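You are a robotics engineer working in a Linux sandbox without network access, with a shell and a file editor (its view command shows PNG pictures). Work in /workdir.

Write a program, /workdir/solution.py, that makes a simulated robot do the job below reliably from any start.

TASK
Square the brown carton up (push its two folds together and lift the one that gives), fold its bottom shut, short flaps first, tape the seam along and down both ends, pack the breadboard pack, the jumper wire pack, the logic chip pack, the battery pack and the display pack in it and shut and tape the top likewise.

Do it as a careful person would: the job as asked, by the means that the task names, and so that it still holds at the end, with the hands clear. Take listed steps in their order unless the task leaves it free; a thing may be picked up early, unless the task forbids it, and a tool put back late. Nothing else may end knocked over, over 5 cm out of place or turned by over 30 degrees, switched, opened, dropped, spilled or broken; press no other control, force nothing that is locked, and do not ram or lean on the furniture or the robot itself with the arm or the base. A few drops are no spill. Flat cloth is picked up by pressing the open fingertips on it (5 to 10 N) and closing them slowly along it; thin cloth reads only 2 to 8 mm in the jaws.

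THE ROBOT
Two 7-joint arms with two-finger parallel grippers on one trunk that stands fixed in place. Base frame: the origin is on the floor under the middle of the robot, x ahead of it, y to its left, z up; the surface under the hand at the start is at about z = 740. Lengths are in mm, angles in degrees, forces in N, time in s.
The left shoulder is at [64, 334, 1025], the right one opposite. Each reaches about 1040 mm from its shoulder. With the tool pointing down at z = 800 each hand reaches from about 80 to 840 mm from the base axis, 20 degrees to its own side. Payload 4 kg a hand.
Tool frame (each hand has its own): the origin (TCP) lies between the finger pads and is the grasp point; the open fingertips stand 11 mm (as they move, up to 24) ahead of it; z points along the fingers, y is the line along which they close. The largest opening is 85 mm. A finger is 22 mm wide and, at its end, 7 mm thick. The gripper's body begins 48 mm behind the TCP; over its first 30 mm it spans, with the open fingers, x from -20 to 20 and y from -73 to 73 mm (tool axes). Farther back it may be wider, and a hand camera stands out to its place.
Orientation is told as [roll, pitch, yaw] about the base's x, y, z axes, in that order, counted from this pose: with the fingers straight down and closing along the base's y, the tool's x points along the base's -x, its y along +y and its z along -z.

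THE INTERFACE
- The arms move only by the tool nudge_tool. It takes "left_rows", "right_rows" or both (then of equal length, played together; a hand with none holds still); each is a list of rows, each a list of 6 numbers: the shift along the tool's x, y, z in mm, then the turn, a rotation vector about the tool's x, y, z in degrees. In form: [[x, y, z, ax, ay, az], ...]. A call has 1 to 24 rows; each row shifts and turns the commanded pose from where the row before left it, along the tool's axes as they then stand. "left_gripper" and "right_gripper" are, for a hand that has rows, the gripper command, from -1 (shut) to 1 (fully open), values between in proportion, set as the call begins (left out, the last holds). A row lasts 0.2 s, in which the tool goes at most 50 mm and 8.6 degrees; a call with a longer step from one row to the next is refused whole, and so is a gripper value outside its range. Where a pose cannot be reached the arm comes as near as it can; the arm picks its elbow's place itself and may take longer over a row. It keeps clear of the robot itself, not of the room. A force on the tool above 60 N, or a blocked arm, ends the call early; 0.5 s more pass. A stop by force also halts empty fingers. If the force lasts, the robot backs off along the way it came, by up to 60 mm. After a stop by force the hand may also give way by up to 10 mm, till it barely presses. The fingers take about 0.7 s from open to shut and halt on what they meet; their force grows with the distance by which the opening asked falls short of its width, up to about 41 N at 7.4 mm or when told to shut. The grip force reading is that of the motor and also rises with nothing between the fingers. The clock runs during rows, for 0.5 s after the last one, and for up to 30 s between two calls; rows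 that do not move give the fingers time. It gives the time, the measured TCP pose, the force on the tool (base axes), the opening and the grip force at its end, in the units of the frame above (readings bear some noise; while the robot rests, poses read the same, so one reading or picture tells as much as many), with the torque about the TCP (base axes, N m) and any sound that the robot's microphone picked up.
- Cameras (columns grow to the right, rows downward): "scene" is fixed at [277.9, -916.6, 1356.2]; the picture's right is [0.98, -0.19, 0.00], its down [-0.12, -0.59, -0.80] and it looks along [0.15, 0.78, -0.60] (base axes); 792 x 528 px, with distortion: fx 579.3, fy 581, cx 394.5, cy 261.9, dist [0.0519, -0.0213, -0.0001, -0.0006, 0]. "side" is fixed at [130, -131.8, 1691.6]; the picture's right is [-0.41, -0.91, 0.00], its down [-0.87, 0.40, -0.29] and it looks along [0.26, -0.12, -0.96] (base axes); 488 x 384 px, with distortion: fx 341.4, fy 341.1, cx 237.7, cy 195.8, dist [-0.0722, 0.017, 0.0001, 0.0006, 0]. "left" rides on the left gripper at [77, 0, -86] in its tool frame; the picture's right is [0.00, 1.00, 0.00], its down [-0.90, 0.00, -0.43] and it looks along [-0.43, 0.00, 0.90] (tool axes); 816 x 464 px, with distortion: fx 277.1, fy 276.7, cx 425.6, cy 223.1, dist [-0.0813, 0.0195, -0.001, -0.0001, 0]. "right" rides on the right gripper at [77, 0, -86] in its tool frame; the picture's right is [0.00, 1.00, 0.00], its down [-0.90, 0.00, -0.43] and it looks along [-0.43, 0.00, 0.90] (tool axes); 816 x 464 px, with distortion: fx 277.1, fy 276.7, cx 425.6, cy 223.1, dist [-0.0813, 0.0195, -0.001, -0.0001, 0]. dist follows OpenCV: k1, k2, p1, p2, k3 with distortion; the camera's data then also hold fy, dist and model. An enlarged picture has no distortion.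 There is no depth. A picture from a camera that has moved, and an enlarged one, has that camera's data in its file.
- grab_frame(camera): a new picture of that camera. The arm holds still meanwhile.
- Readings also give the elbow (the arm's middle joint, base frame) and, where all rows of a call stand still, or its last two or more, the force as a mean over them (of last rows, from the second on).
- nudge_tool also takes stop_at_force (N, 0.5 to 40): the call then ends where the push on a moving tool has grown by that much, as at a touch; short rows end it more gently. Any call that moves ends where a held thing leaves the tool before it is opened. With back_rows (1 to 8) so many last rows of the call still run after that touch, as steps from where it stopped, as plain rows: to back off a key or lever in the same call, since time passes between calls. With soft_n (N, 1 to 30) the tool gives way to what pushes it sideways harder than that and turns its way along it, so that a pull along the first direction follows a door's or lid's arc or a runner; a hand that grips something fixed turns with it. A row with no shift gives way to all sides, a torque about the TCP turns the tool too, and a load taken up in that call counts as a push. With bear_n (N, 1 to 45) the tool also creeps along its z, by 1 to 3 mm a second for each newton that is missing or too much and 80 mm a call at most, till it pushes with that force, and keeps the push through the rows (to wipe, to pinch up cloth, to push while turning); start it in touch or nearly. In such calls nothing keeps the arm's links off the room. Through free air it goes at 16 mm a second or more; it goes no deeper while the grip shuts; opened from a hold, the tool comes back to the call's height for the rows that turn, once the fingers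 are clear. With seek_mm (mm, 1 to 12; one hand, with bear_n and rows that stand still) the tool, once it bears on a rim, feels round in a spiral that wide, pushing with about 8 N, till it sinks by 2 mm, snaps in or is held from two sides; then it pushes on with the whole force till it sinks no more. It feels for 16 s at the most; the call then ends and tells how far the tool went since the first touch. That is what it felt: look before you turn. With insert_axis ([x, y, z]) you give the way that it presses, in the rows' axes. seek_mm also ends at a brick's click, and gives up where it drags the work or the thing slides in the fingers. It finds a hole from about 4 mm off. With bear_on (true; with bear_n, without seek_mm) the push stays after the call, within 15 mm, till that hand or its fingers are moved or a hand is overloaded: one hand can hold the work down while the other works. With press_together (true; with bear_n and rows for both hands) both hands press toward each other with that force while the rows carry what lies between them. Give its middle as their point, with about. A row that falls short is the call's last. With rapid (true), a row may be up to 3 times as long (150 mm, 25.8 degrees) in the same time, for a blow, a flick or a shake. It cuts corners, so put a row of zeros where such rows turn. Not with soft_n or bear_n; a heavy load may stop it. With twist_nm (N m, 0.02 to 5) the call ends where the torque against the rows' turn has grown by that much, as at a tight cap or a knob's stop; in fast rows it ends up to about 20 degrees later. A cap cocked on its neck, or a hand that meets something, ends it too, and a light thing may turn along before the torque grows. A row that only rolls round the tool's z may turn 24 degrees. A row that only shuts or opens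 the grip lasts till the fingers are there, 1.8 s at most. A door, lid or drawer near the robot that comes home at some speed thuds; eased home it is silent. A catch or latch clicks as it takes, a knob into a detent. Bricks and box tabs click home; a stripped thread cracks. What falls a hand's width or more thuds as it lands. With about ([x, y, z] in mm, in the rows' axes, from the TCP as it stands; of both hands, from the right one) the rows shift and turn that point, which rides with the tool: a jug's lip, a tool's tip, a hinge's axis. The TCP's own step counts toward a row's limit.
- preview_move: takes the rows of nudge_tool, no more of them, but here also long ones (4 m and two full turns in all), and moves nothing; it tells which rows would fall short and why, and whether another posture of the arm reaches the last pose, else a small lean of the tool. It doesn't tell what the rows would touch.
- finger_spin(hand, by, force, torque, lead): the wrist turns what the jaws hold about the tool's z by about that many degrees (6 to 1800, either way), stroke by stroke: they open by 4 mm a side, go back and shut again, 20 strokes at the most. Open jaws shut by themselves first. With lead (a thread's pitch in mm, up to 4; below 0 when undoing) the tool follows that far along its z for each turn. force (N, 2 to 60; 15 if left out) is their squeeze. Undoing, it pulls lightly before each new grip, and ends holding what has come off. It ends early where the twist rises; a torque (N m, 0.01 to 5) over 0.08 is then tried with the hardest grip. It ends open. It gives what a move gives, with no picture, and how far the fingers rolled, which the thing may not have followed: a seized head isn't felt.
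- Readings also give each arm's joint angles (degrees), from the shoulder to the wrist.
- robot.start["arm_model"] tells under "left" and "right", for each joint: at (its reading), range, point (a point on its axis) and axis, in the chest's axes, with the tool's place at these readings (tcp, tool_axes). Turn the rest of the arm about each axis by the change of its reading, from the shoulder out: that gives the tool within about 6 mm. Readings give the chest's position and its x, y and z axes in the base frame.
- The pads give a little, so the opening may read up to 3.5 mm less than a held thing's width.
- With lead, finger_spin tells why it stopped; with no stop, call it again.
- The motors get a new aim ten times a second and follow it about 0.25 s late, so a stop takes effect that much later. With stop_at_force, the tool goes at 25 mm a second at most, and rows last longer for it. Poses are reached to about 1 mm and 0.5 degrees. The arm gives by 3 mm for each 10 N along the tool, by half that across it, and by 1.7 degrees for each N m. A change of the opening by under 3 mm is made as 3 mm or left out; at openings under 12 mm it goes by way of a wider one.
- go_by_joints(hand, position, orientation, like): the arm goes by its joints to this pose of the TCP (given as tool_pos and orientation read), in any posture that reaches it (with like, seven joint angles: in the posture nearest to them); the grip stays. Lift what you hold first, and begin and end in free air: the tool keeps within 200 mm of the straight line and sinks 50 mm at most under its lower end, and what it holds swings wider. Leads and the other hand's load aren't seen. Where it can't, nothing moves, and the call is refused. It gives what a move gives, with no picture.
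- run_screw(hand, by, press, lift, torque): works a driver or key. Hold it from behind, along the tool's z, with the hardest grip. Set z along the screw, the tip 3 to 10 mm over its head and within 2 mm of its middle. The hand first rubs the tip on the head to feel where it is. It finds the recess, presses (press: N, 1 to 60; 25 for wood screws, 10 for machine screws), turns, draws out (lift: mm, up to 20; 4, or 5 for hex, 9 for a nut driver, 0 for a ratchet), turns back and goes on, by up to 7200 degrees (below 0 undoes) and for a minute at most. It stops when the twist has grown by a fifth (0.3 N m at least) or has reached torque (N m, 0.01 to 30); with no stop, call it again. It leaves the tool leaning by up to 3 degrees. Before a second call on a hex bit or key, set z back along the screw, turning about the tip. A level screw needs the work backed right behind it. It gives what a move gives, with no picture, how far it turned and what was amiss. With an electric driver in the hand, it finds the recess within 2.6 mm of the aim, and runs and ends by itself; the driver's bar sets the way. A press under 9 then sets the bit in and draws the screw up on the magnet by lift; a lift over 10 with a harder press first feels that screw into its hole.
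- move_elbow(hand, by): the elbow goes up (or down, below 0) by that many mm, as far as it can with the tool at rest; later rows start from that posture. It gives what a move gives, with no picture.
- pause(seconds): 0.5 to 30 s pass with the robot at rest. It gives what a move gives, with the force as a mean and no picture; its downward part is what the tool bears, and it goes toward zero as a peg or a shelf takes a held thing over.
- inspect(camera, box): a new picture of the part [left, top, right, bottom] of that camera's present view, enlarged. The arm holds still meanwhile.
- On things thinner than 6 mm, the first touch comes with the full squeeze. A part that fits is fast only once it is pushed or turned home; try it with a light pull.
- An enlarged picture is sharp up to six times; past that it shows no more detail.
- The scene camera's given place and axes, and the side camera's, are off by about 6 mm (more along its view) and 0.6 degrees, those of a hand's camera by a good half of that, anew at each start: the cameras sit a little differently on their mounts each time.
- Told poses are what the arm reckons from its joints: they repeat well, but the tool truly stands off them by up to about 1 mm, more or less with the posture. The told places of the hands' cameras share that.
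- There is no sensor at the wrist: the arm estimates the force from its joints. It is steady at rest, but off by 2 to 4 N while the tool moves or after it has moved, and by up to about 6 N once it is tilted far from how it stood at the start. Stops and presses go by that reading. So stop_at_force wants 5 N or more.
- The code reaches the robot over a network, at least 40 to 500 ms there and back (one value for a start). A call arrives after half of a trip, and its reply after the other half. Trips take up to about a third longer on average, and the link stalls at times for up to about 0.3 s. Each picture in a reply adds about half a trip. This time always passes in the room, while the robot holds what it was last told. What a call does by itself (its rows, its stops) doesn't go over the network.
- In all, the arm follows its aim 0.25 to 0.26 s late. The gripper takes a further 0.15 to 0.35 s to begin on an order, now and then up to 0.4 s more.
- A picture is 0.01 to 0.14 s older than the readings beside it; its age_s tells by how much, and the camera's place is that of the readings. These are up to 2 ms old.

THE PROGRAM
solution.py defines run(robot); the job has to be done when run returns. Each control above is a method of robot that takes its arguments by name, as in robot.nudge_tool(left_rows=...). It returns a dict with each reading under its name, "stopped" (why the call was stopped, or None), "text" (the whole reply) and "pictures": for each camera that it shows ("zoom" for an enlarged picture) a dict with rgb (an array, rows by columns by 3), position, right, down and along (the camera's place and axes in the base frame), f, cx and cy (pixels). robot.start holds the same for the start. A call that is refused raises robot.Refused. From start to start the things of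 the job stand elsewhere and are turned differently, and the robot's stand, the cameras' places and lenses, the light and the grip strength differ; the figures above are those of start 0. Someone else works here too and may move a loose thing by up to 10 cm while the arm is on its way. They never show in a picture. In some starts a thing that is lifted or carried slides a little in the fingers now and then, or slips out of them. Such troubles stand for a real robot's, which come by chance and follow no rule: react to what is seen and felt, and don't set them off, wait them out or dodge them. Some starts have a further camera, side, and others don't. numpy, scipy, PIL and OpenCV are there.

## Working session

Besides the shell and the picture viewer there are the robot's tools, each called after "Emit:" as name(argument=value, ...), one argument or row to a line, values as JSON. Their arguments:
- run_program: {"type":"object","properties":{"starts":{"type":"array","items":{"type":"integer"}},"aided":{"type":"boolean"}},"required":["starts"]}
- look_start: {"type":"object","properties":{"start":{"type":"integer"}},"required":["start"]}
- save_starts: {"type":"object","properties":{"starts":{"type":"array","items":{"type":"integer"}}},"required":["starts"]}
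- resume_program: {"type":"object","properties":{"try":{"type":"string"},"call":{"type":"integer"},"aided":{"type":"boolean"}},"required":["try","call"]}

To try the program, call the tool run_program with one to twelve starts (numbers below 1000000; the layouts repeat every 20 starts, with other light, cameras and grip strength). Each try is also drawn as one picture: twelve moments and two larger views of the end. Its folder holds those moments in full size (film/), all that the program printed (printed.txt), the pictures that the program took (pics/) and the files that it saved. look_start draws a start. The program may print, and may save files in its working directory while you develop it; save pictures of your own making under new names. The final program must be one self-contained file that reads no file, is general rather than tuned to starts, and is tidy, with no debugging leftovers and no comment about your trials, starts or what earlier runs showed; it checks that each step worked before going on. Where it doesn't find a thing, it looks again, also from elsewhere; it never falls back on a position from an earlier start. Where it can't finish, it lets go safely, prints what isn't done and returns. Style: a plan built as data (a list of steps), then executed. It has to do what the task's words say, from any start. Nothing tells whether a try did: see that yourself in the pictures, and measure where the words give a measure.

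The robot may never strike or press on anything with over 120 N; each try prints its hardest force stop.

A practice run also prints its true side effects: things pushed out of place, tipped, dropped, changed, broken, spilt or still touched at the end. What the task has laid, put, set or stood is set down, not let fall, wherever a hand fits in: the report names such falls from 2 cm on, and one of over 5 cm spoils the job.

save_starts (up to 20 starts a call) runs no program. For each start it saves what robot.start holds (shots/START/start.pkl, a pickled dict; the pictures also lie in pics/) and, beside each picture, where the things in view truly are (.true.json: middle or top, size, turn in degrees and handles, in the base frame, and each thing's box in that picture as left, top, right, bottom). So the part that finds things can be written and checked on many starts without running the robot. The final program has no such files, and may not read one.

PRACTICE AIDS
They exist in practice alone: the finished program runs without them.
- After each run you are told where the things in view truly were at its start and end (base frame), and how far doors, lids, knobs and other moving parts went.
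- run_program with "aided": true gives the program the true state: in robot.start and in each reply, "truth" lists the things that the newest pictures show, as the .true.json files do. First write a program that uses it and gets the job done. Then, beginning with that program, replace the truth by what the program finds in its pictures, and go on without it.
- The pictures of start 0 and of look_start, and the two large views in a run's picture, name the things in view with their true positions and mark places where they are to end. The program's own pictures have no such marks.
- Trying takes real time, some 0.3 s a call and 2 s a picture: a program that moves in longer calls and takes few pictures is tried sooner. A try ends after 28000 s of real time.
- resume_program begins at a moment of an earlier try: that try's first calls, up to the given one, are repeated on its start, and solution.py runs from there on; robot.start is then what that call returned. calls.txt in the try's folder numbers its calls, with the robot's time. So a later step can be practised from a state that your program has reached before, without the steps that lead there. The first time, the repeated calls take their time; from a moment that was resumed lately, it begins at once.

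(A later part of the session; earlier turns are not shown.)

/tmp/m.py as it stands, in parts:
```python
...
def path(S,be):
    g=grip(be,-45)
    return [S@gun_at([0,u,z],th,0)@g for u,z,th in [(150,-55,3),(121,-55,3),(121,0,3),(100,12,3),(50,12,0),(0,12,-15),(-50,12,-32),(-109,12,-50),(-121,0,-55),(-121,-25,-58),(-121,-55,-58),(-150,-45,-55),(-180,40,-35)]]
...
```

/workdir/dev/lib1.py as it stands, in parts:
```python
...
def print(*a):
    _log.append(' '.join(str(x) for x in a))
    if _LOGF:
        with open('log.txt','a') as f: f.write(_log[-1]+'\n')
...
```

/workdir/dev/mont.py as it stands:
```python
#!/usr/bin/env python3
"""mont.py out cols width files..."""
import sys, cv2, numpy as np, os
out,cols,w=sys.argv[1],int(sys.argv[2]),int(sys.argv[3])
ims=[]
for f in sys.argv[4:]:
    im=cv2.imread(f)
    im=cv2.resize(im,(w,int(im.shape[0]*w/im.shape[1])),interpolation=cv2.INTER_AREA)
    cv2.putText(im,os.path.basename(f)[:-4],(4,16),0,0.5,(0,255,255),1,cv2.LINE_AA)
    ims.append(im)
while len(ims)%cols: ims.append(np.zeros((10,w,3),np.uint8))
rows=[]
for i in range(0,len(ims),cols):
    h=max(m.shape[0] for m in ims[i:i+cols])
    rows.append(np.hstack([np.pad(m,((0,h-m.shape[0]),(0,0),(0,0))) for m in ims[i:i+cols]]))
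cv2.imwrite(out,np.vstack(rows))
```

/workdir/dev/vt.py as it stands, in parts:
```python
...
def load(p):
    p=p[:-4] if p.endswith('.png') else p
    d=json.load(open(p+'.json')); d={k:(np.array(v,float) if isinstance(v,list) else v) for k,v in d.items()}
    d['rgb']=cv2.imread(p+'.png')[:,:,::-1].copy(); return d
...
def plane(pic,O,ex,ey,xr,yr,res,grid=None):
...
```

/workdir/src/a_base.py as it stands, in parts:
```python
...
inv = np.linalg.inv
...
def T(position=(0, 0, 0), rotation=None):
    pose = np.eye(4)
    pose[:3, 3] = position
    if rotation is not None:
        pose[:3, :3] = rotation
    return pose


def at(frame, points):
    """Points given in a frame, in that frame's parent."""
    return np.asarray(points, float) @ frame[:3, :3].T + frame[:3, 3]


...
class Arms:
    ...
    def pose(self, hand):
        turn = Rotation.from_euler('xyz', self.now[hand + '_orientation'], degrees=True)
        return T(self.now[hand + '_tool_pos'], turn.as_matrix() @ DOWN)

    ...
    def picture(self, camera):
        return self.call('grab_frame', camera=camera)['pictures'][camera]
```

```bash
cd /workdir; cat src/d_job.py src/z_dev.py; cat build; cat dev/m2.py
```

```text
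# ---------------------------------------------------------------- the job

ACROSS = -20.0          # the carton's yaw with a short flap by each hand
AHEAD = -70.0           # and with a long flap by each hand, the seam nearly straight ahead


class Job:
    def __init__(self, robot):
        self.arms = Arms(robot)
        self.eyes = Eyes(self.arms)
        self.carton = None
        self.place = None       # where the carton is worked on
        self.gun = None
        self.gun_home = None

    # ------------------------------------------------------------ looking

    def watch_pose(self, top):
        """From here the left camera looks straight down on the carton."""
        ahead = T(top[:3, 3], Rz(AHEAD))
        return ahead @ tips_at([-100, 0, 190], attitude(0, 25, 180), OPEN)

    def aside_pose(self, top):
        """Here the right hand waits out of the left camera's view."""
        return T(top[:3, 3], Rz(AHEAD)) @ tips_at([215, 0, 170], attitude(0, 10, 0), OPEN)

    def look_at_carton(self):
        carton, arms = self.carton, self.arms
        top = T(np.r_[carton.frame[:2, 3], at(carton.frame, carton.points())[:, 2].max() - 60])
        arms.move(left=self.watch_pose(top), right=None if arms.holding['right'] else self.aside_pose(top), lw=OPEN)
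        self.eyes.find_carton(carton)
        return carton.top()

    # ------------------------------------------------------------ turning the carton

    def turn_carton(self, wanted):
        """Slide the carton by one long flap to the work place, and turn it to the yaw wanted."""
        arms, carton = self.arms, self.carton
        top = self.look_at_carton()
        yaw = heading(top[:3, 0])
        if norm(top[:2, 3] - self.place) < 12 and abs(wrap(yaw - wanted)) < 5:
            return
        fold = carton.flaps[1]
        pinch = T([WIDTH - 55 * sin(fold), WIDTH * sin(carton.skew), 55 - CARD], attitude(90))
        goal = T(np.r_[self.place, top[2, 3]], Rz(wanted))
        arms.move(left=T([0, 60, 0]) @ arms.aimed['left'], right=raised(top @ pinch, 70), rw=50)
        arms.move(right=top @ pinch, step=25)
        arms.move(rw=0, wait=4)
        dev.note('pinched')  #dev
        way = [T(top[:3, 3] + t * (goal[:3, 3] - top[:3, 3]), Rz(yaw + t * wrap(wanted - yaw))) @ raised(pinch, 2)
               for t in np.linspace(0, 1, 6)]
        arms.move(right=way + [goal @ pinch], step=15, turn=4)
        arms.move(rw=40, wait=3)
        arms.move(right=raised(goal @ pinch, 80))
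        carton.frame = goal @ T([0, 0, -LID])

    # ------------------------------------------------------------ flaps

    def fold_short_flaps(self, bend):
        """Both hands push the short flaps in past level at once, and hold them till they have set."""
        arms, carton = self.arms, self.carton
        top = self.look_at_carton()

        def pose(hand, fold, gap=0.):
            side = SIDE[hand]
            out, up = np.array([0, side, 0.]), np.array([0, 0, 1.])
            normal = out * cos(fold) + up * sin(fold)
            point = (np.array([0, side * LENGTH, SHORT_HINGE - LID]) + 55 * (up * cos(fold) - out * sin(fold))
                     + normal * (CARD + gap))
            return top @ touching(point, normal, attitude(90 * side, 12, 90 * side), 0)

        def both(folds, gap=0., lift=0., **options):
            arms.move(**{h: [raised(pose(h, f, gap), lift) for f in folds] for h in HANDS}, **options)

        both([0], 18, 70, lw=0, rw=0)
        both([0], 18)
        dev.note('beside')  #dev
        both(np.linspace(0, bend, 10), step=12)
        dev.note('bent')  #dev
        dev.zoom(top)  #dev
        arms.pause(12)
        both(np.linspace(bend, 60, 5), step=20)
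        both([55], 10, 80)
        carton.flaps[2:] = 0.6 * bend

    def fold_long_flaps(self):
        """The right hand keeps the short flaps level while the left folds its flap; then the right folds its own."""
        arms, carton = self.arms, self.carton
        top = self.look_at_carton()

        def bridge(height):
            return top @ tips_at([50, 0, SHORT_HINGE - LID + CARD + height], attitude(0), OPEN)

        def on_edge(fold, gap=0.):
            lean = np.interp(fold, [0, 50], [24, 40])
            edge = np.array([-WIDTH + FLAP * sin(fold) - CARD * cos(fold), 20, FLAP * cos(fold) + CARD * (sin(fold) - 1)])
            slope = min(lean, 90 - fold)
            heel = edge - 14 * np.array([cos(slope), 0, sin(slope)]) + [0, 0, gap]
            axes = attitude(0, lean, 180)
            return top @ tips_at(heel + FINGER * axes[:, 0], axes, 60)

        def outside(fold, gap=0.):
            normal = np.array([cos(fold), 0, sin(fold)])
            point = np.array([WIDTH - 55 * sin(fold), 10, 55 * cos(fold) - CARD]) + normal * (CARD + gap)
            return top @ touching(point, normal, attitude(0, 28, 0), 60)

        start = carton.flaps[0]
        arms.move(left=on_edge(start, 50), right=bridge(130), lw=60, rw=OPEN)
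        arms.move(left=on_edge(start, 8), right=bridge(35), step=30)
        arms.move(right=bridge(-2), step=12)
        dev.note('bridge')  #dev
        arms.move(left=[on_edge(start, -5), on_edge(10, -6), on_edge(20, -6)], step=6)
        dev.note('n20')  #dev
        arms.move(left=[on_edge(35, -5), on_edge(50, -4)], step=8)
        dev.note('n50')  #dev
        dev.zoom(top)  #dev
        arms.keep_pressing('left')
        arms.move(right=[bridge(60), bridge(110)], step=30)
        arms.move(left=[on_edge(65, -4), on_edge(80, -4), on_edge(90, -11)], right=raised(outside(0, 20), 50), rw=60, step=12)
        arms.keep_pressing('left')
        dev.note('n90')  #dev
        arms.move(right=[outside(0, 20), outside(0, 5)], step=25)
        arms.move(right=[outside(f) for f in (0, 10, 20, 35)], step=8)
        dev.note('f35')  #dev
        arms.move(right=[outside(50, -1), outside(68, -3)], step=8)
        dev.note('f68')  #dev
        dev.zoom(top)  #dev
        arms.keep_pressing('right')
        arms.move(left=[on_edge(90), on_edge(75), on_edge(60), on_edge(45), on_edge(40, 30)], step=15)
        arms.move(right=[outside(80, -4), outside(90, -6)], step=8)
        dev.note('f90')  #dev
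        arms.pause(5)
        arms.move(right=[outside(75), outside(60), outside(45), raised(outside(40), 40)], step=15)
        carton.flaps[:] = 48, 48, 88, 88

    # ------------------------------------------------------------ the tape gun

    def take_gun(self):
        arms = self.arms
        arms.move(right=raised(self.gun @ gun_grip(), 200), rw=50)
        self.gun = self.eyes.find_gun(self.gun)
        grip = self.gun @ gun_grip()
        arms.move(right=grip @ T([0, 0, -70]))
        self.eyes.find_gun(self.gun)
        arms.move(right=grip, step=20)
        arms.move(rw=0, wait=5)
        if not 17 < arms.opening('right') < 27:
            raise Trouble('the fingers did not close on the handle')
        arms.holding['right'] = 22
        arms.picture('right')  #dev
        arms.move(right=[raised(grip, 30), raised(grip, 200)], step=30)
        arms.picture('right')  #dev
        dev.note('gun')  #dev

    def put_gun_down(self, where):
        arms = self.arms
        grip = where @ gun_grip()
        arms.move(right=raised(grip, 200))
        arms.move(right=raised(grip, 15), step=35)
        arms.move(right=raised(grip, -3), step=5, stop_at_force=6)
        dev.note('down')  #dev
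        arms.holding['right'] = 0
        arms.move(rw=50, wait=4)
        arms.move(right=[arms.aimed['right'] @ T([0, 0, -70]), raised(grip, 200)], step=35)
        self.gun = where

    def tape_seam(self):
        """Roll the tape up the far end, along the seam and down the near end, while the left hand holds."""
        arms, carton = self.arms, self.carton
        self.take_gun()
        top = self.look_at_carton()

        def straddle(height):
            axes = attitude(55, 25, 235)
            return top @ tips_at(np.array([0, -55, height]) + FINGER * axes[:, 0], axes, OPEN)

        def anchor(height, x=-58):
            axes = attitude(0, 45, 180)
            return top @ tips_at(np.array([x, 0, height]) + FINGER * axes[:, 0], axes, OPEN)

        def gun(u, z, lean, x=0):
            return top @ T([x, 0, 0]) @ gun_upright(u, z, lean) @ gun_grip(31)

        end = LENGTH + CARD + ROLLER
        arms.move(left=straddle(70))
        arms.move(left=[straddle(45), straddle(-10)], step=12)
        arms.keep_pressing('left')
        dev.note('straddle')  #dev
        arms.picture('left')  #dev
        arms.move(right=[gun(0, 30, -10, 140), gun(end, 30, -5, 10), gun(end + 20, 0, 0), gun(end + 15, -TAB, 8)])
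        dev.note('free')  #dev
        for press in (0, 5, 10, 14):
            arms.move(right=gun(end - press, -TAB, 8), step=6)
            dev.note('wall%d' % press)  #dev
        dev.zoom(top)  #dev
        arms.move(right=gun(end - 14, -10, 8), step=8)
        dev.note('up')  #dev
        arms.move(right=[gun(end - 14, 3, 6), gun(end - 18, 7, 4), gun(end - 30, 8, 0)], step=5)
        dev.note('corner')  #dev
        arms.move(right=gun(38, 8, -5), step=10)
        dev.note('half')  #dev
        arms.keep_pressing('right')
        arms.move(left=[straddle(15), T(top[:3, :3] @ [-80, -10, 0]) @ straddle(25), anchor(35, -75), anchor(10)], step=30)
        dev.note('hop')  #dev
        arms.move(left=anchor(-11), step=8)
        arms.keep_pressing('left')
        dev.note('anchor')  #dev
        dev.zoom(top)  #dev
        arms.move(right=[gun(-40, 6, -35)], step=10, turn=4)
        dev.note('u-40')  #dev
        arms.move(right=[gun(-95, 3, -62)], step=10, turn=4)
        dev.note('end')  #dev
        arms.move(right=[gun(-108, 2, -62), gun(-113, -3, -62), gun(-114, -12, -62)], step=4)
        dev.note('over')  #dev
        dev.zoom(top)  #dev
        arms.move(right=gun(-113, -TAB, -62), step=8)
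        dev.note('down')  #dev
        arms.move(right=[gun(-end - 8, -TAB, -62), gun(-end - 14, -TAB - 10, -45)], step=6, turn=4)
        dev.note('off')  #dev
        arms.move(right=gun(-end - 22, -TAB - 18, -15), step=6, turn=4)
        dev.note('cut')  #dev
        dev.zoom(top)  #dev
        arms.move(right=[gun(-end - 45, -TAB, -15), gun(-end - 45, 30, -15, 120)], step=25)
        dev.note('away')  #dev
        arms.move(left=anchor(40), step=20)
        carton.flaps[:] = 90
        self.put_gun_down(self.gun_home)
        self.look_at_carton()
        arms.picture('right')  #dev


import pickle, copy, traceback
np.set_printoptions(precision=1, suppress=True, linewidth=170)
def f1(v): return '('+','.join('%.1f'%x for x in v)+')'
class Dev:
    dry=False
    def __init__(s): s.n=0; s.truth={}; s.fresh=set(); s.static={}; s.kept=[]; s.end='bottom'; s.only=None; s.zooms=True
    def log(s,*a):
        with open('log.txt','a') as f: f.write(' '.join(str(x) for x in a)+'\n')
    def eat(s,r):
        s.fresh=set()
        for t in r.get('truth',[]) or []: s.truth[t['name']]=t; s.fresh.add(t['name'])
    def called(s,arms,name,r):
        s.n+=1; s.eat(r)
        for l in r['text'].split('\n'):
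            k=l.split(':')[0]
            if l and not any(k.endswith(x) for x in ('tool_pos','orientation','wrist_force','moment','opening','gripper_force','joint angles','elbow','chest position','chest axes','mean force','stops so far',"tool's z of")) and k!='t' and name in('nudge_tool','go_by_joints','pause'):
                s.log('  TXT#%d'%s.n,l[:200].replace("the force on the tool changed by as much as was asked; the commanded pose now lies on the row's line, as far along as the tool got",'touch'))
    def cs(s):
        o=[]
        for n in sorted(s.fresh):
            t=s.truth[n]
            if n=='brown carton': o.append('C(%d,%d,%d)y%d t%d'%(*t['centre'],t['yaw'],t['tilt']))
            elif n.startswith('brown carton') and 'now' in t:
                k=''.join(w[0] for w in n.split()[2:])
                if k in('bw','rw') or (k=='lw' and abs(t['now']-90)<1.5): continue
                if abs(t['now'])>=1.5 and abs(t['now']-90)>=1: o.append(k+'=%d'%round(t['now']))
        return ' '.join(o)
    def note(s,tag,*extra):
        a=s.job.arms; R=s.job.carton.frame[:3,:3].T if s.job.carton is not None and s.job.carton.frame[2,2]>.9 else np.eye(3)
        o='%s #%d t%.0f'%(tag,s.n,a.now['t'])
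        for h in HANDS: o+=' |%s d%s F%s w%.0f'%(h[0],f1(R@a.give(h)),'('+','.join('%.0f'%x for x in R@a.force(h))+')',a.opening(h))
        if a.holding['right']: o+=' M%.2f'%(R@a.now['right_moment'])[0]
        s.log(o,'|',s.cs(),*extra)
    def zoom(s,top,size=480,c='scene'):
        if s.dry or not s.zooms: return
        a=s.job.arms
        if c not in s.static: s.static[c]=a.picture(c)
        pic=s.static[c]; P=top[:3,3]-pic['position']; z=P@pic['along']
        u,v=pic['cx']+pic['f']*(P@pic['right'])/z,pic['cy']+pic['f']*(P@pic['down'])/z; w=size/z*pic['f']/2
        H,W=pic['rgb'].shape[:2]; hh=w*H/W
        u=np.clip(u,min(w,W/2),max(W-w,W/2)); v=np.clip(v,min(hh,H/2),max(H-hh,H/2))
        a.call('inspect',camera=c,box=[int(max(0,u-w)),int(max(0,v-hh)),int(min(W,u+w)),int(min(H,v+hh))])
    def keep(s,kind,x):
        s.kept.append(dict(n=s.n,kind=kind,guess=copy.deepcopy(x.__dict__ if hasattr(x,'__dict__') else x),truth={n:s.truth[n] for n in s.fresh},t=s.job.arms.now['t'],now={k:v for k,v in s.job.arms.now.items() if k not in('pictures','truth','arm_model')}))
        pickle.dump(s.kept,open('kept.pkl','wb'))
    def true_gun(s):
        if 'red tape gun' not in s.fresh: s.job.arms.picture('scene')
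        t=s.truth['red tape gun']; return T(t['centre'],Rz(t['yaw']))
    def true_carton(s,c):
        N={'front':'brown carton',**{k:'brown carton %s wall'%k for k in('back','left','right')}}
        seen={n:s.truth[n] for n in s.fresh}
        def wall(k):
            if N[k] in seen: return np.array(seen[N[k]]['centre'])
        for cam in ('scene','right'):
            if all(wall(k) is not None for k in N): break
            s.job.arms.picture(cam); seen.update({n:s.truth[n] for n in s.fresh})
        W={k:wall(k) for k in N}
        for k,o,p,q in (('front','back','left','right'),('back','front','left','right'),('left','right','front','back'),('right','left','front','back')):
            if W[k] is None and all(W[j] is not None for j in (o,p,q)): W[k]=W[p]+W[q]-W[o]
        if any(v is None for v in W.values()): s.log('  truth incomplete',list(seen)); return
        mid=sum(W.values())/4; y=W['left']-W['right']; x=W['back']-W['front']; ny,nx=('right','left'),('front','back')
        if y@c.frame[:3,1]<0: y=-y; ny=ny[::-1]
        if x@c.frame[:3,0]<0: x=-x; nx=nx[::-1]
        y/=norm(y); c.skew=float(np.degrees(np.arcsin(x@y/norm(x)))); x=x-y*(x@y); x/=norm(x)
        R=np.stack([x,y,np.cross(x,y)],1); D=R@c.frame[:3,:3].T; d=mid-c.frame[:3,3]; dy=heading(D[:,0]+[D[1,1],-D[0,1],0])
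        c.frame=T(np.r_[mid[:2],c.frame[2,3]],Rz(dy)@c.frame[:3,:3])
        for i,k in enumerate(nx+ny):
            t=seen.get('brown carton %s %s flap'%(k,s.end))
            if t: c.flaps[i]=t['now']
        s.log('  carton #%d'%s.n,f1(mid),'yaw %.1f moved'%heading(R[:,0]),f1(d),'%.1f skew %.1f flaps'%(dy,c.skew),f1(c.flaps))
dev=Dev()
def run(robot):
    dev.dry=type(robot).__name__=='Dry'; dev.eat(robot.start)
    job=dev.job=Job(robot)
    try: main(job)
    except Trouble as e:
        dev.log('TROUBLE',e,traceback.format_exc()[-500:]); dev.note('trouble',job.arms.now['left_joint angles'],job.arms.now['right_joint angles']); job.arms.picture('scene')
#!/bin/bash
# build main.py [eyes.py]: development build
cd /workdir; cat src/a_base.py src/b_model.py ${2:-src/c_truth.py} src/d_job.py src/z_dev.py $1 > solution.py
def main(job):
    a=job.arms
    job.carton=Carton(T([389.5,-232.5,861],Rz(-70))); top=job.carton.top(); a.holding['right']=22
    def straddle(height):
        axes = attitude(55, 25, 235)
        return top @ tips_at(np.array([0, -55, height]) + FINGER * axes[:, 0], axes, OPEN)
    def gun(u, z, lean, x=0, yaw=0, roll=0):
        return top @ T([x, u, z],Rz(yaw)@Ry(roll)) @ gun_upright(0, 0, lean) @ gun_grip(31)
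    end = LENGTH + CARD + ROLLER
    a.move(left=straddle(-12),step=5); a.keep_pressing('left')
    a.move(right=[gun(0, 30, -10, 140), gun(end, 30, -5, 10), gun(end + 20, 0, 0)])
    def wall(z,x,yaw):
        a.sounds=[]
        a.move(right=[gun(end+20,0,3),gun(end+8,z,8,x,yaw)])
        a.move(right=[gun(end-8,z,8,x,yaw),gun(end-8,z+5,8,x,yaw)],step=6,wait=1); f=a.force('right')@top[:3,1]
        a.move(right=[gun(end+15,z,8),gun(end+15,40,0),gun(end+15,z+125,-5)]); dev.log('wall',z,x,yaw,'F%.0f'%f,a.sounds); return a.sounds
    for x in (4,8,12,16,20):
        if wall(-52,x,3): break
    for x in (-4,-8,-12,-16,-20,-26):
        if wall(-32,x,-7): break
    wall(-52,22,3)
    a.picture('right')
    def lid(u,x,roll):
        a.sounds=[]
        a.move(right=gun(u,25,-5,x,0,roll))
        a.move(right=[gun(u,9,-5,x,0,roll),gun(u-5,9,-5,x,0,roll)],step=6,wait=1); f=a.force('right')[2]
        a.move(right=[gun(u,125,-5)]); dev.log('lid',u,x,roll,'F%.0f'%f,a.sounds); return a.sounds
    for x in (0,5,10,15,20):
        if lid(90,x,-3): break
    for r in (-1.5,-.75,0,.75,1.5):
        if lid(55,0,r): break
    a.picture('right'); dev.note('done')
```

```bash
cd /workdir; ls runs | tail -12; for r in 039 040; do echo == $r; cut -c1-210 runs/${r}_start17/log.txt; done; cat dev/last.sh
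```

```text
029_start17
030_start17
031_start17
032_start17
033_start17
034_start17
035_start17
036_start17
037_start17
038_start17
039_start17
040_start17
== 039
sweep #4 t279 |l d(0.7,1.7,9.2) F(-1,0,22) w87 |r d(2.9,4.0,1.0) F(-1,6,-5) w22 M0.68 | C(365,-160,861)y-160 t90 lw=88
 off #5 t281 |l d(1.0,1.7,9.2) F(-1,1,22) w87 |r d(1.9,0.9,-0.4) F(-0,1,-5) w22 M-0.29 | C(365,-160,861)y-160 t90 lw=88
  TXT#8 heard: rip
x22 #8 t287 |l d(1.0,1.7,9.2) F(-1,1,22) w87 |r d(2.2,2.8,-0.1) F(0,4,-6) w22 M0.58 | C(365,-160,861)y-160 t90 lw=88
  TXT#9 heard: snap
 off #9 t289 |l d(1.0,1.8,9.2) F(-1,1,22) w87 |r d(2.3,1.1,-0.3) F(-0,1,-7) w22 M-0.35 | C(365,-160,861)y-160 t90 lw=88
x-22 #12 t295 |l d(1.0,1.7,9.2) F(-1,1,22) w87 |r d(3.0,3.1,-0.2) F(0,4,-5) w22 M0.40 | C(365,-161,861)y-160 t90 lw=88
 off #13 t297 |l d(1.1,1.8,9.1) F(-1,1,23) w87 |r d(1.7,1.1,-0.6) F(-1,0,-5) w22 M-0.22 | C(365,-161,861)y-160 t90 lw=88
str #15 t305 |l d(1.2,-6.7,6.8) F(-2,-8,18) w87 |r d(0.4,-1.2,-0.9) F(-0,0,-5) w22 M-0.37 | C(440,-134,861)y-160 t90 lw=88
  carton #16 (463.5,-207.5,861.0) yaw -70.5 moved (74.0,25.0,0.0) -0.5 skew -1.7 flaps (90.3,90.3,90.0,90.0)
  TXT#17 heard: rip
tack #18 t312 |l d(1.0,-6.5,6.7) F(-1,-7,18) w87 |r d(0.4,4.3,16.4) F(-2,4,26) w22 M0.22 | C(440,-134,861)y-160 t90 lw=88
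  TXT#19 heard: rip
  TXT#19 stopped in row 4 (left hand): the held thing left the tool; the commanded pose is now the measured one
let go #20 t315 |l d(-0.2,-0.3,-1.2) F(-1,2,-1) w85 |r d(-0.2,1.4,16.4) F(-0,4,29) w22 M0.18 | C(439,-132,861)y-160 t90 bbf=53 lw=88
anchor #22 t321 |l d(4.7,-1.0,10.5) F(1,2,15) w86 |r d(-1.1,0.3,13.4) F(-2,4,23) w22 M-0.14 | C(445,-148,860)y-160 t90 bbf=53 ftf=-11 lw=88
end #24 t328 |l d(2.8,-1.1,10.7) F(-4,1,18) w86 |r d(0.5,-0.6,-0.9) F(-1,1,0) w24 M0.43 | C(444,-147,861)y-160 t90 bbf=53 ftf=-10 lw=88
  TXT#25 heard: rip
over #25 t332 |l d(2.9,-1.0,10.9) F(-3,1,17) w86 |r d(-0.5,-2.5,-2.7) F(-2,-5,-4) w22 M-1.09 | C(444,-147,860)y-160 t90 bbf=53 ftf=-10 lw=92
  TXT#28 heard: rip
down #28 t335 |l d(2.8,-1.0,10.9) F(-3,1,18) w86 |r d(-0.4,-2.4,-2.5) F(-1,-4,-4) w22 M-1.04 | C(444,-147,860)y-160 t90 bbf=53 ftf=-10 lw=92
off #30 t338 |l d(2.8,-1.0,10.9) F(-4,1,18) w86 |r d(0.2,-0.1,-1.5) F(-1,-0,-5) w22 M-0.44 | C(444,-147,860)y-160 t90 bbf=53 ftf=-10 lw=92
cut #31 t341 |l d(3.1,5.8,9.7) F(2,7,13) w87 |r d(-1.2,-8.2,7.7) F(1,-23,24) w22 M-0.74 | C(455,-142,860)y-159 t90 bbf=53 ftf=-11 lw=92
  TXT#33 heard: snap
away #33 t344 |l d(2.4,5.4,10.2) F(-1,6,16) w87 |r d(0.6,-0.8,-2.0) F(-0,1,-6) w22 M-0.44 | C(454,-141,861)y-159 t90 bbf=53 ftf=-10 lw=92
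  TXT#35 stopped in row 4 (left hand): the held thing left the tool; the commanded pose is now the measured one
== 040
wall -52 4 3 F7 []
wall -52 8 3 F5 []
wall -52 12 3 F5 []
wall -52 16 3 F7 []
wall -52 20 3 F5 []
wall -32 -4 -7 F3 []
wall -32 -8 -7 F3 []
wall -32 -12 -7 F3 []
wall -32 -16 -7 F3 []
wall -32 -20 -7 F2 []
wall -32 -26 -7 F4 []
wall -52 22 3 F5 []
lid 90 0 -3 F25 []
  TXT#45 heard: rip, snap
lid 90 5 -3 F24 ['rip, snap']
  TXT#48 heard: rip, snap
lid 55 0 -1.5 F24 ['rip, snap']
done #49 t359 |l d(1.2,1.5,8.9) F(-1,2,20) w88 |r d(2.9,0.8,-2.7) F(-0,1,-6) w22 M-0.35 | C(365,-161,861)y-160 t90 lw=88
#!/bin/bash
# last.sh [cols width npics]: print log of newest run and montage its pictures
rm -f /workdir/view/a.png; d=${D:-$(ls -d /workdir/runs/* | tail -1)}; echo $d; cut -c1-${CW:-190} $d/log.txt | tail -${N:-60}; tail -5 $d/printed.txt
cd $d/pics; f=$(ls *.png | grep -v '^000' | grep -E "${G:-.}" | tail -${3:-6}); [ -n "$f" ] && /workdir/dev/mont.py /workdir/view/a.png ${1:-3} ${2:-500} $f
```

```bash
cd /workdir; ls runs/039_start17 runs/039_start17/pics runs/040_start17/pics runs/032_start17/pics | head -80; cat dev/vt.py; cat shots/17/pics/*scene*.true.json | head -c 3000
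```

```text
runs/032_start17/pics:
079_left.json
079_left.png
089_left.json
089_left.png
094_scene.json
094_scene.png
095_zoom.json
095_zoom.png
101_left.json
101_left.png
111_left.json
111_left.png
118_zoom.json
118_zoom.png
125_zoom.json
125_zoom.png
134_right.json
134_right.png
136_right.json
136_right.png
140_right.json
140_right.png
142_right.json
142_right.png
144_left.json
144_left.png
148_left.json
148_left.png
154_zoom.json
154_zoom.png
162_zoom.json
162_zoom.png
167_scene.json
167_scene.png

runs/039_start17:
calls.txt
film
film.png
kept.pkl
log.txt
pics
printed.txt
solution.py

runs/039_start17/pics:
150_left.json
150_left.png
168_left.json
168_left.png
180_scene.json
180_scene.png
181_zoom.json
181_zoom.png
183_zoom.json
183_zoom.png
186_zoom.json
186_zoom.png
188_zoom.json
188_zoom.png
193_left.json
193_left.png

runs/040_start17/pics:
150_left.json
150_left.png
194_right.json
194_right.png
204_right.json
204_right.png
import numpy as np, cv2, json, sys
sys.path.insert(0,'/workdir/dev')
from lib0 import project
def load(p):
    p=p[:-4] if p.endswith('.png') else p
    d=json.load(open(p+'.json')); d={k:(np.array(v,float) if isinstance(v,list) else v) for k,v in d.items()}
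    d['rgb']=cv2.imread(p+'.png')[:,:,::-1].copy(); return d
def ray(pic,uv):
    uv=np.atleast_2d(np.array(uv,float))
    K=np.array([[pic['f'],0,pic['cx']],[0,pic.get('fy',pic['f']),pic['cy']],[0,0,1]])
    n=cv2.undistortPointsIter(uv.reshape(-1,1,2),K,np.array(pic.get('dist',np.zeros(5)),float),None,None,(3,30,1e-8)).reshape(-1,2)
    d=n[:,:1]*pic['right']+n[:,1:]*pic['down']+pic['along']
    return d/np.linalg.norm(d,axis=1,keepdims=True)
def onz(pic,uv,z):
    d=ray(pic,uv); return pic['position']+d*((z-pic['position'][2])/d[:,2:])
def tri(obs):
    A=np.zeros((3,3));b=np.zeros(3)
    for pic,uv in obs:
        d=ray(pic,uv)[0]; M=np.eye(3)-np.outer(d,d); A+=M; b+=M@pic['position']
    P=np.linalg.solve(A,b); return P,[np.round(project(p,P)[0]-uv,1) for p,uv in obs]
def plane(pic,O,ex,ey,xr,yr,res,grid=None):
    xs=np.arange(xr[0],xr[1],res); ys=np.arange(yr[1],yr[0],-res)
    X,Y=np.meshgrid(xs,ys); P=np.array(O,float)+X.reshape(-1,1)*np.array(ex)+Y.reshape(-1,1)*np.array(ey)
    uv=project(pic,P).astype(np.float32); uv[(P-pic['position'])@pic['along']<5]=-1
    im=cv2.remap(pic['rgb'],uv[:,0].reshape(X.shape),uv[:,1].reshape(X.shape),cv2.INTER_CUBIC)[:,:,::-1].copy()
    if grid:
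        ov=im.copy()
        for x in np.arange(np.ceil(xr[0]/grid)*grid,xr[1],grid):
            c=int(round((x-xr[0])/res)); cv2.line(ov,(c,0),(c,im.shape[0]),(255,255,0),1); cv2.putText(im,'%d'%x,(c+2,12),0,0.4,(255,255,255),1,cv2.LINE_AA)
        for y in np.arange(np.ceil(yr[0]/grid)*grid,yr[1],grid):
            c=int(round((yr[1]-y)/res)); cv2.line(ov,(0,c),(im.shape[1],c),(255,255,0),1); cv2.putText(im,'%d'%y,(2,c-2),0,0.4,(255,255,255),1,cv2.LINE_AA)
        im=cv2.addWeighted(im,.75,ov,.25,0)
    return im
{"time_s": 0.0, "things": [{"name": "brown carton", "centre": [382.0, -163.0, 742.0], "size": [210.0, 91.0, 4.0], "yaw": -77.0, "tilt": 0, "foot_top_z": [740.0, 743.0], "box": [345, 306, 479, 371]}, {"name": "breadboard pack", "centre": [479.0, 35.0, 753.0], "size": [56.0, 86.0, 18.0], "yaw": 83.0, "tilt": 0, "foot_top_z": [744.0, 762.0], "box": [226, 291, 290, 353]}, {"name": "brown carton inside", "top": [344.0, -172.0, 818.0], "size": [198.0, 138.0], "yaw": -77.0}, {"name": "jumper wire pack", "centre": [499.0, 118.0, 758.0], "size": [44.0, 76.0, 28.0], "yaw": 83.0, "tilt": 0, "foot_top_z": [744.0, 772.0], "box": [161, 303, 215, 366]}, {"name": "logic chip pack", "centre": [365.0, 47.0, 756.0], "size": [42.0, 62.0, 24.0], "yaw": 83.0, "tilt": 0, "foot_top_z": [744.0, 768.0], "box": [263, 346, 318, 406]}, {"name": "battery pack", "centre": [397.0, 128.0, 757.0], "size": [50.0, 66.0, 26.0], "yaw": 83.0, "tilt": 0, "foot_top_z": [744.0, 770.0], "box": [182, 354, 245, 422]}, {"name": "display pack", "centre": [306.0, 138.0, 755.0], "size": [40.0, 52.0, 22.0], "yaw": 83.0, "tilt": 0, "foot_top_z": [744.0, 766.0], "box": [210, 414, 264, 477]}, {"name": "brown carton back wall", "centre": [417.0, -309.0, 751.0], "moves": "turns", "axis": [-0.97, -0.23, 0.0], "pivot":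 [441.0, -411.0, 749.0], "now": 178.0, "shut_open": [90.0, 0.0], "box": [422, 218, 561, 307]}, {"name": "brown carton back top flap", "centre": [498.0, -289.0, 751.0], "handles": [[527.0, -282.0, 751.0]], "moves": "turns", "axis": [-0.23, 0.97, 0.0], "pivot": [461.0, -298.0, 751.0], "now": 0.0, "shut_open": [90.0, 0.0], "box": [385, 203, 508, 276]}, {"name": "brown carton back bottom flap", "centre": [335.0, -328.0, 751.0], "handles": [[314.0, -368.0, 751.0]], "moves": "turns", "axis": [0.23, -0.97, 0.0], "pivot": [372.0, -319.0, 751.0], "now": 0.0, "shut_open": [90.0, 0.0], "box": [477, 241, 605, 331]}, {"name": "red tape gun", "centre": [405.0, -512.0, 769.0], "size": [307.0, 125.0, 58.0], "yaw": 7.0, "tilt": 0, "foot_top_z": [740.0, 798.0], "handles": [[314.0, -540.0, 769.0]], "box": [540, 150, 671, 246]}, {"name": "brown carton front top flap", "centre": [464.0, -144.0, 742.0], "handles": [[493.0, -137.0, 742.0]], "moves": "turns", "axis": [0.23, -0.97, 0.0], "pivot": [426.0, -152.0, 742.0], "now": 0.0, "shut_open": [90.0, 0.0], "box": [308, 259, 422, 334]}, {"name": "black goods tray", "centre": [405.0, 84.0, 746.0], "size": [180.0, 290.0, 12.0], "yaw": 83.0, "tilt": 0, "foot_top_z": [740.0, 752.0], "box": [143, 285, 366, 498]}, {"name": "brown carton left wall", "centre": [375.0, -134.0, 748.0], "moves": "turns", "axis": [-0.97, -0.23, 0.0], "pivot": [392.0, -207.0, 749.0], "now": 2.0, "shut_open": [90.0, 0.0], "box": [348, 278, 473, 367]}, {"name": "brown carton left top flap", "centre": [453.0, -115.0, 748.0], "handles": [[482.0, -108.0, 748.0]], "moves": "turns", "axis": [-0.23, 0.97, -0.03], "pivot": [416.0, -124.0, 748.0], "now": 0.0, "shut_open": [90.0, 0.0], "box": [310, 258,
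```

```bash
cd /workdir; ./py dev/mont.py view/a.png 2 760 runs/032_start17/pics/136_right.png runs/032_start17/pics/140_right.png runs/032_start17/pics/142_right.png runs/040_start17/pics/194_right.png runs/039_start17/pics/181_zoom.png runs/039_start17/pics/186_zoom.png; sed -n '/^def main/,$p' runs/039_start17/solution.py
```

```text
def main(job):
    a=job.arms
    job.carton=Carton(T([389.5,-232.5,861],Rz(-70))); top=job.carton.top(); a.holding['right']=22
    def straddle(height):
        axes = attitude(55, 25, 235)
        return top @ tips_at(np.array([0, -55, height]) + FINGER * axes[:, 0], axes, OPEN)
    def anchor(height, x=-58):
        axes = attitude(0, 45, 180)
        return top @ tips_at(np.array([x, 0, height]) + FINGER * axes[:, 0], axes, OPEN)
    def gun(u, z, lean, x=0, yaw=0):
        return top @ T([x, u, 0],Rz(yaw)) @ gun_upright(0, z, lean) @ gun_grip(31)
    end = LENGTH + CARD + ROLLER
    a.move(left=straddle(-12),step=5); a.keep_pressing('left')
    a.move(right=[gun(0, 30, -10, 140), gun(end, 30, -5, 10), gun(end + 20, 0, 0),gun(end+10,-40,8)])
    def off(tag):
        dev.note(tag); a.move(right=[gun(end+15,-20,8),gun(end+15,40,0),gun(end+15,110,-5)],step=40); dev.note(' off')
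    a.move(right=[gun(end+10,-25,8,0,-7),gun(end-8,-25,8,0,-7)],step=8)
    a.move(right=[gun(end-8,-25,8,0,y) for y in np.arange(-7,4.1,.5)]); off('sweep')
    for x,yaw in ((22,3),(-22,-7)):
        a.move(right=[gun(end+20,0,0),gun(end+10,-45,8,x,yaw)])
        a.move(right=gun(end-8,-45,8,x,yaw),step=8,wait=3)
        a.move(right=gun(end-8,-10,8,x,yaw),step=8); off('x%d'%x)
    a.move(right=gun(0, 60, -10, 230))
    top=top@T([0,88,0])
    a.move(left=straddle(-10),step=12); a.keep_pressing('left'); dev.note('str')
    job.eyes.find_carton(job.carton); top=job.carton.top()
    a.move(right=[gun(90, 30, -5, 100), gun(95, 20, -5)]); a.sounds=[]
    a.move(right=[gun(95,8,-5),gun(30,8,-5)],step=10); dev.note('tack')
    a.keep_pressing('right')
    a.move(left=straddle(45), step=12); dev.note('let go')
    a.move(left=[T(top[:3, :3] @ [-80, -10, 0]) @ straddle(60), anchor(60, -75), anchor(10)], step=30)
    a.move(left=anchor(-13), step=8); a.keep_pressing('left'); dev.note('anchor')
    a.move(right=[gun(-20,6,-35),gun(-95, 4, -54)], step=10, turn=4); dev.note('end')
    a.move(right=[gun(-113, 5, -54), gun(-127, 2, -54), gun(-128, -6, -54), gun(-115, -7, -54)], step=5); dev.note('over')
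    dev.zoom(top,400)
    a.move(right=gun(-115, -55, -54), step=8); dev.note('down')
    dev.zoom(top,400)
    a.move(right=[gun(-end - 8, -TAB, -50), gun(-end - 14, -TAB - 10, -40)], step=6, turn=4); dev.note('off')
    a.move(right=gun(-end - 22, -TAB - 18, -15), step=6, turn=4); dev.note('cut')
    dev.zoom(top,400)
    a.move(right=[gun(-end - 45, -TAB, -15), gun(-end - 45, 30, -15, 120)], step=25); dev.note('away')
    dev.zoom(top,400)
    a.move(left=anchor(40),step=12)
    a.move(left=[anchor(100,-100),tips_at([560,-60,930],attitude(270,30,90),OPEN)]); a.picture('left')
```

View /workdir/view/a.png

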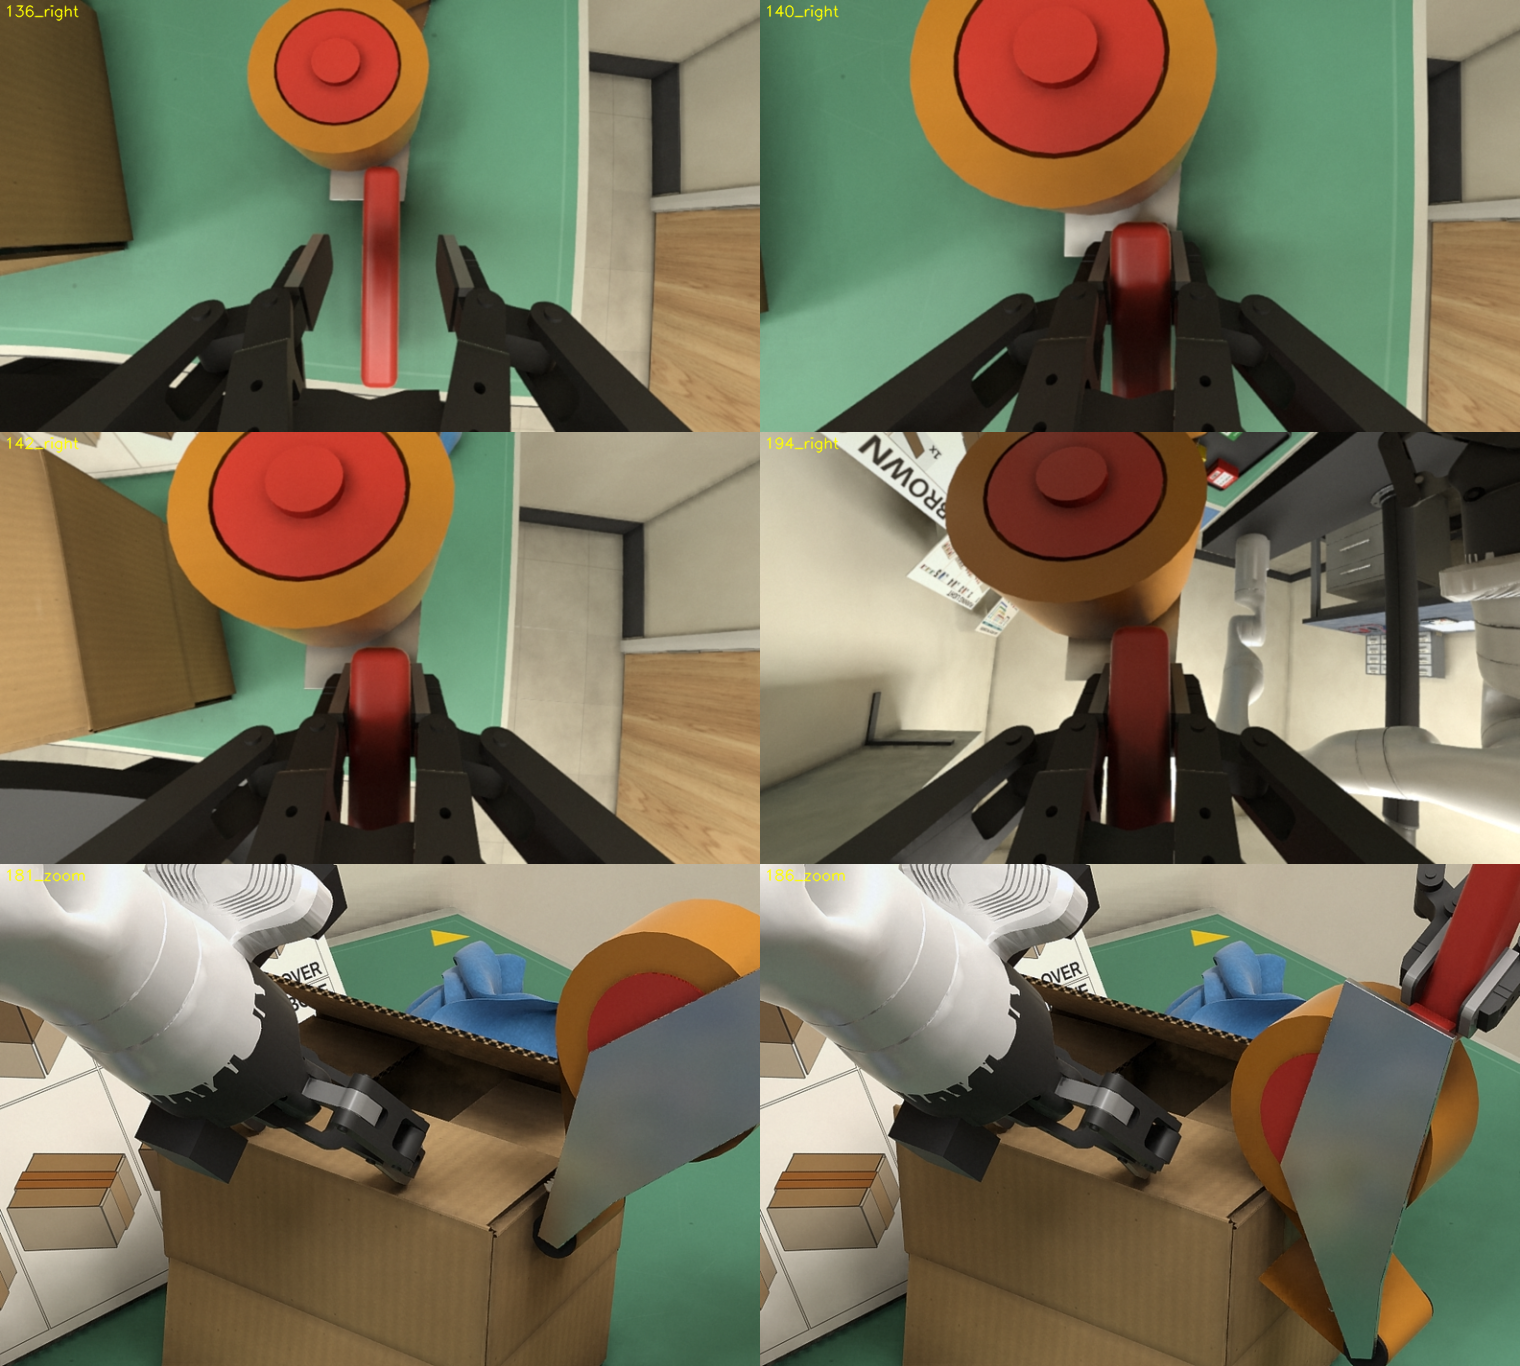

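```bash
cd /workdir; cat > src/c_view.py <<'EOF'
# ---------------------------------------------------------------- pictures

class View:
    """A picture with its camera. `mount` corrects the camera's told pose, in the camera's own axes."""

    def __init__(self, picture, mount=np.eye(4)):
        self.rgb = picture['rgb']
        axes = np.stack([picture['right'], picture['down'], picture['along']], 1)
        self.told = T(picture['position'], Rotation.from_matrix(axes).as_matrix())
        self.pose = self.told @ mount
        self.lens = np.array([[picture['f'], 0, picture['cx']], [0, picture.get('fy', picture['f']), picture['cy']],
                              [0, 0, 1.]])
        self.dist = np.array(picture.get('dist', np.zeros(5)), float)
        self.size = np.array(self.rgb.shape[1::-1])
        self.smooth = cv2.GaussianBlur(self.rgb.astype(np.float32), (0, 0), 0.8)

    def pixels(self, points):
        local = at(inv(self.pose), np.reshape(points, (-1, 3)))
        x, y = local[:, :2].T / np.maximum(local[:, 2], 1)
        k1, k2, p1, p2, k3 = self.dist
        r = np.minimum(x * x + y * y, 5)
        gain = 1 + r * (k1 + r * (k2 + r * k3))
        bent = np.stack([x * gain + 2 * p1 * x * y + p2 * (r + 2 * x * x),
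                         y * gain + 2 * p2 * x * y + p1 * (r + 2 * y * y)], 1)
        return bent * np.diag(self.lens)[:2] + self.lens[:2, 2]

    def rays(self, pixels):
        flat = cv2.undistortPointsIter(np.reshape(pixels, (-1, 1, 2)).astype(float), self.lens, self.dist,
                                       None, None, (3, 20, 1e-6)).reshape(-1, 2)
        return np.c_[flat, np.ones(len(flat))] @ self.pose[:3, :3].T

    def on_level(self, pixels, height):
        """Where the pixels' rays meet a level plane."""
        rays = self.rays(pixels)
        return self.pose[:3, 3] + rays * (height - self.pose[2, 3]) / np.minimum(rays[:, 2:], -1e-3)

    def inside(self, pixels, margin=3):
        return ((pixels >= margin) & (pixels < self.size - margin)).all(-1)

    def sample(self, image, pixels):
        pixels = np.asarray(pixels, np.float32)
        return cv2.remap(image, pixels[..., 0], pixels[..., 1], cv2.INTER_LINEAR, borderMode=cv2.BORDER_REPLICATE)
EOF
cat > /tmp/g1.py <<'EOF'
import sys; sys.path.insert(0,'/workdir/dev')
exec(open('src/a_base.py').read()); exec(open('src/b_model.py').read()); exec(open('src/c_view.py').read())
from vt import load
np.set_printoptions(precision=2,suppress=True,linewidth=170)
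def V(p): return View(load(p))
vs=[V('runs/032_start17/pics/%d_right'%n) for n in (134,136,140,142)]+[V('runs/040_start17/pics/%d_right'%n) for n in (194,204)]
out=[]
for v in vs:
    s=v.smooth; r,g,b=s[...,0],s[...,1],s[...,2]
    hsv=cv2.cvtColor(v.rgb,cv2.COLOR_RGB2HSV)
    red=((g<0.45*r)&(b<0.45*r)&(r>45)&(g-b<0.17*r)).astype(np.uint8)
    org=((g>0.45*r)&(g<0.75*r)&(b<0.3*r)&(r>45)).astype(np.uint8)
    im=v.rgb[:,:,::-1].copy()//2; im[red>0]=(0,0,255); im[org>0]=(0,200,255); out.append(im)
cv2.imwrite('view/a.png',np.vstack([np.hstack(out[i:i+2]) for i in (0,2,4)]))
for v,uv in zip(vs[2:5:2],[(300,120),(330,120)]):
    print(v.rgb[120:200:4,uv[0]])
EOF
./py /tmp/g1.py
```

```text
[[184  58  45]
 [186  60  47]
 [185  59  45]
 [184  58  45]
 [183  59  46]
 [183  59  45]
 [183  58  45]
 [184  60  46]
 [183  59  46]
 [180  60  45]
 [180  59  48]
 [ 71  15   0]
 [ 72  29   0]
 [168 107  38]
 [172 110  40]
 [171 108  38]
 [171 109  39]
 [170 109  40]
 [169 108  39]
 [170 109  41]]
[[103  38  28]
 [103  39  29]
 [102  38  27]
 [102  41  32]
 [ 17   0   0]
 [ 96  61  30]
 [ 98  61  26]
 [ 99  60  26]
 [ 98  61  25]
 [100  63  27]
 [100  63  28]
 [ 99  62  27]
 [100  63  28]
 [102  65  28]
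 [100  63  29]
 [ 99  62  27]
 [ 91  60  35]
 [ 92  64  38]
 [ 94  67  43]
 [ 96  70  44]]
```

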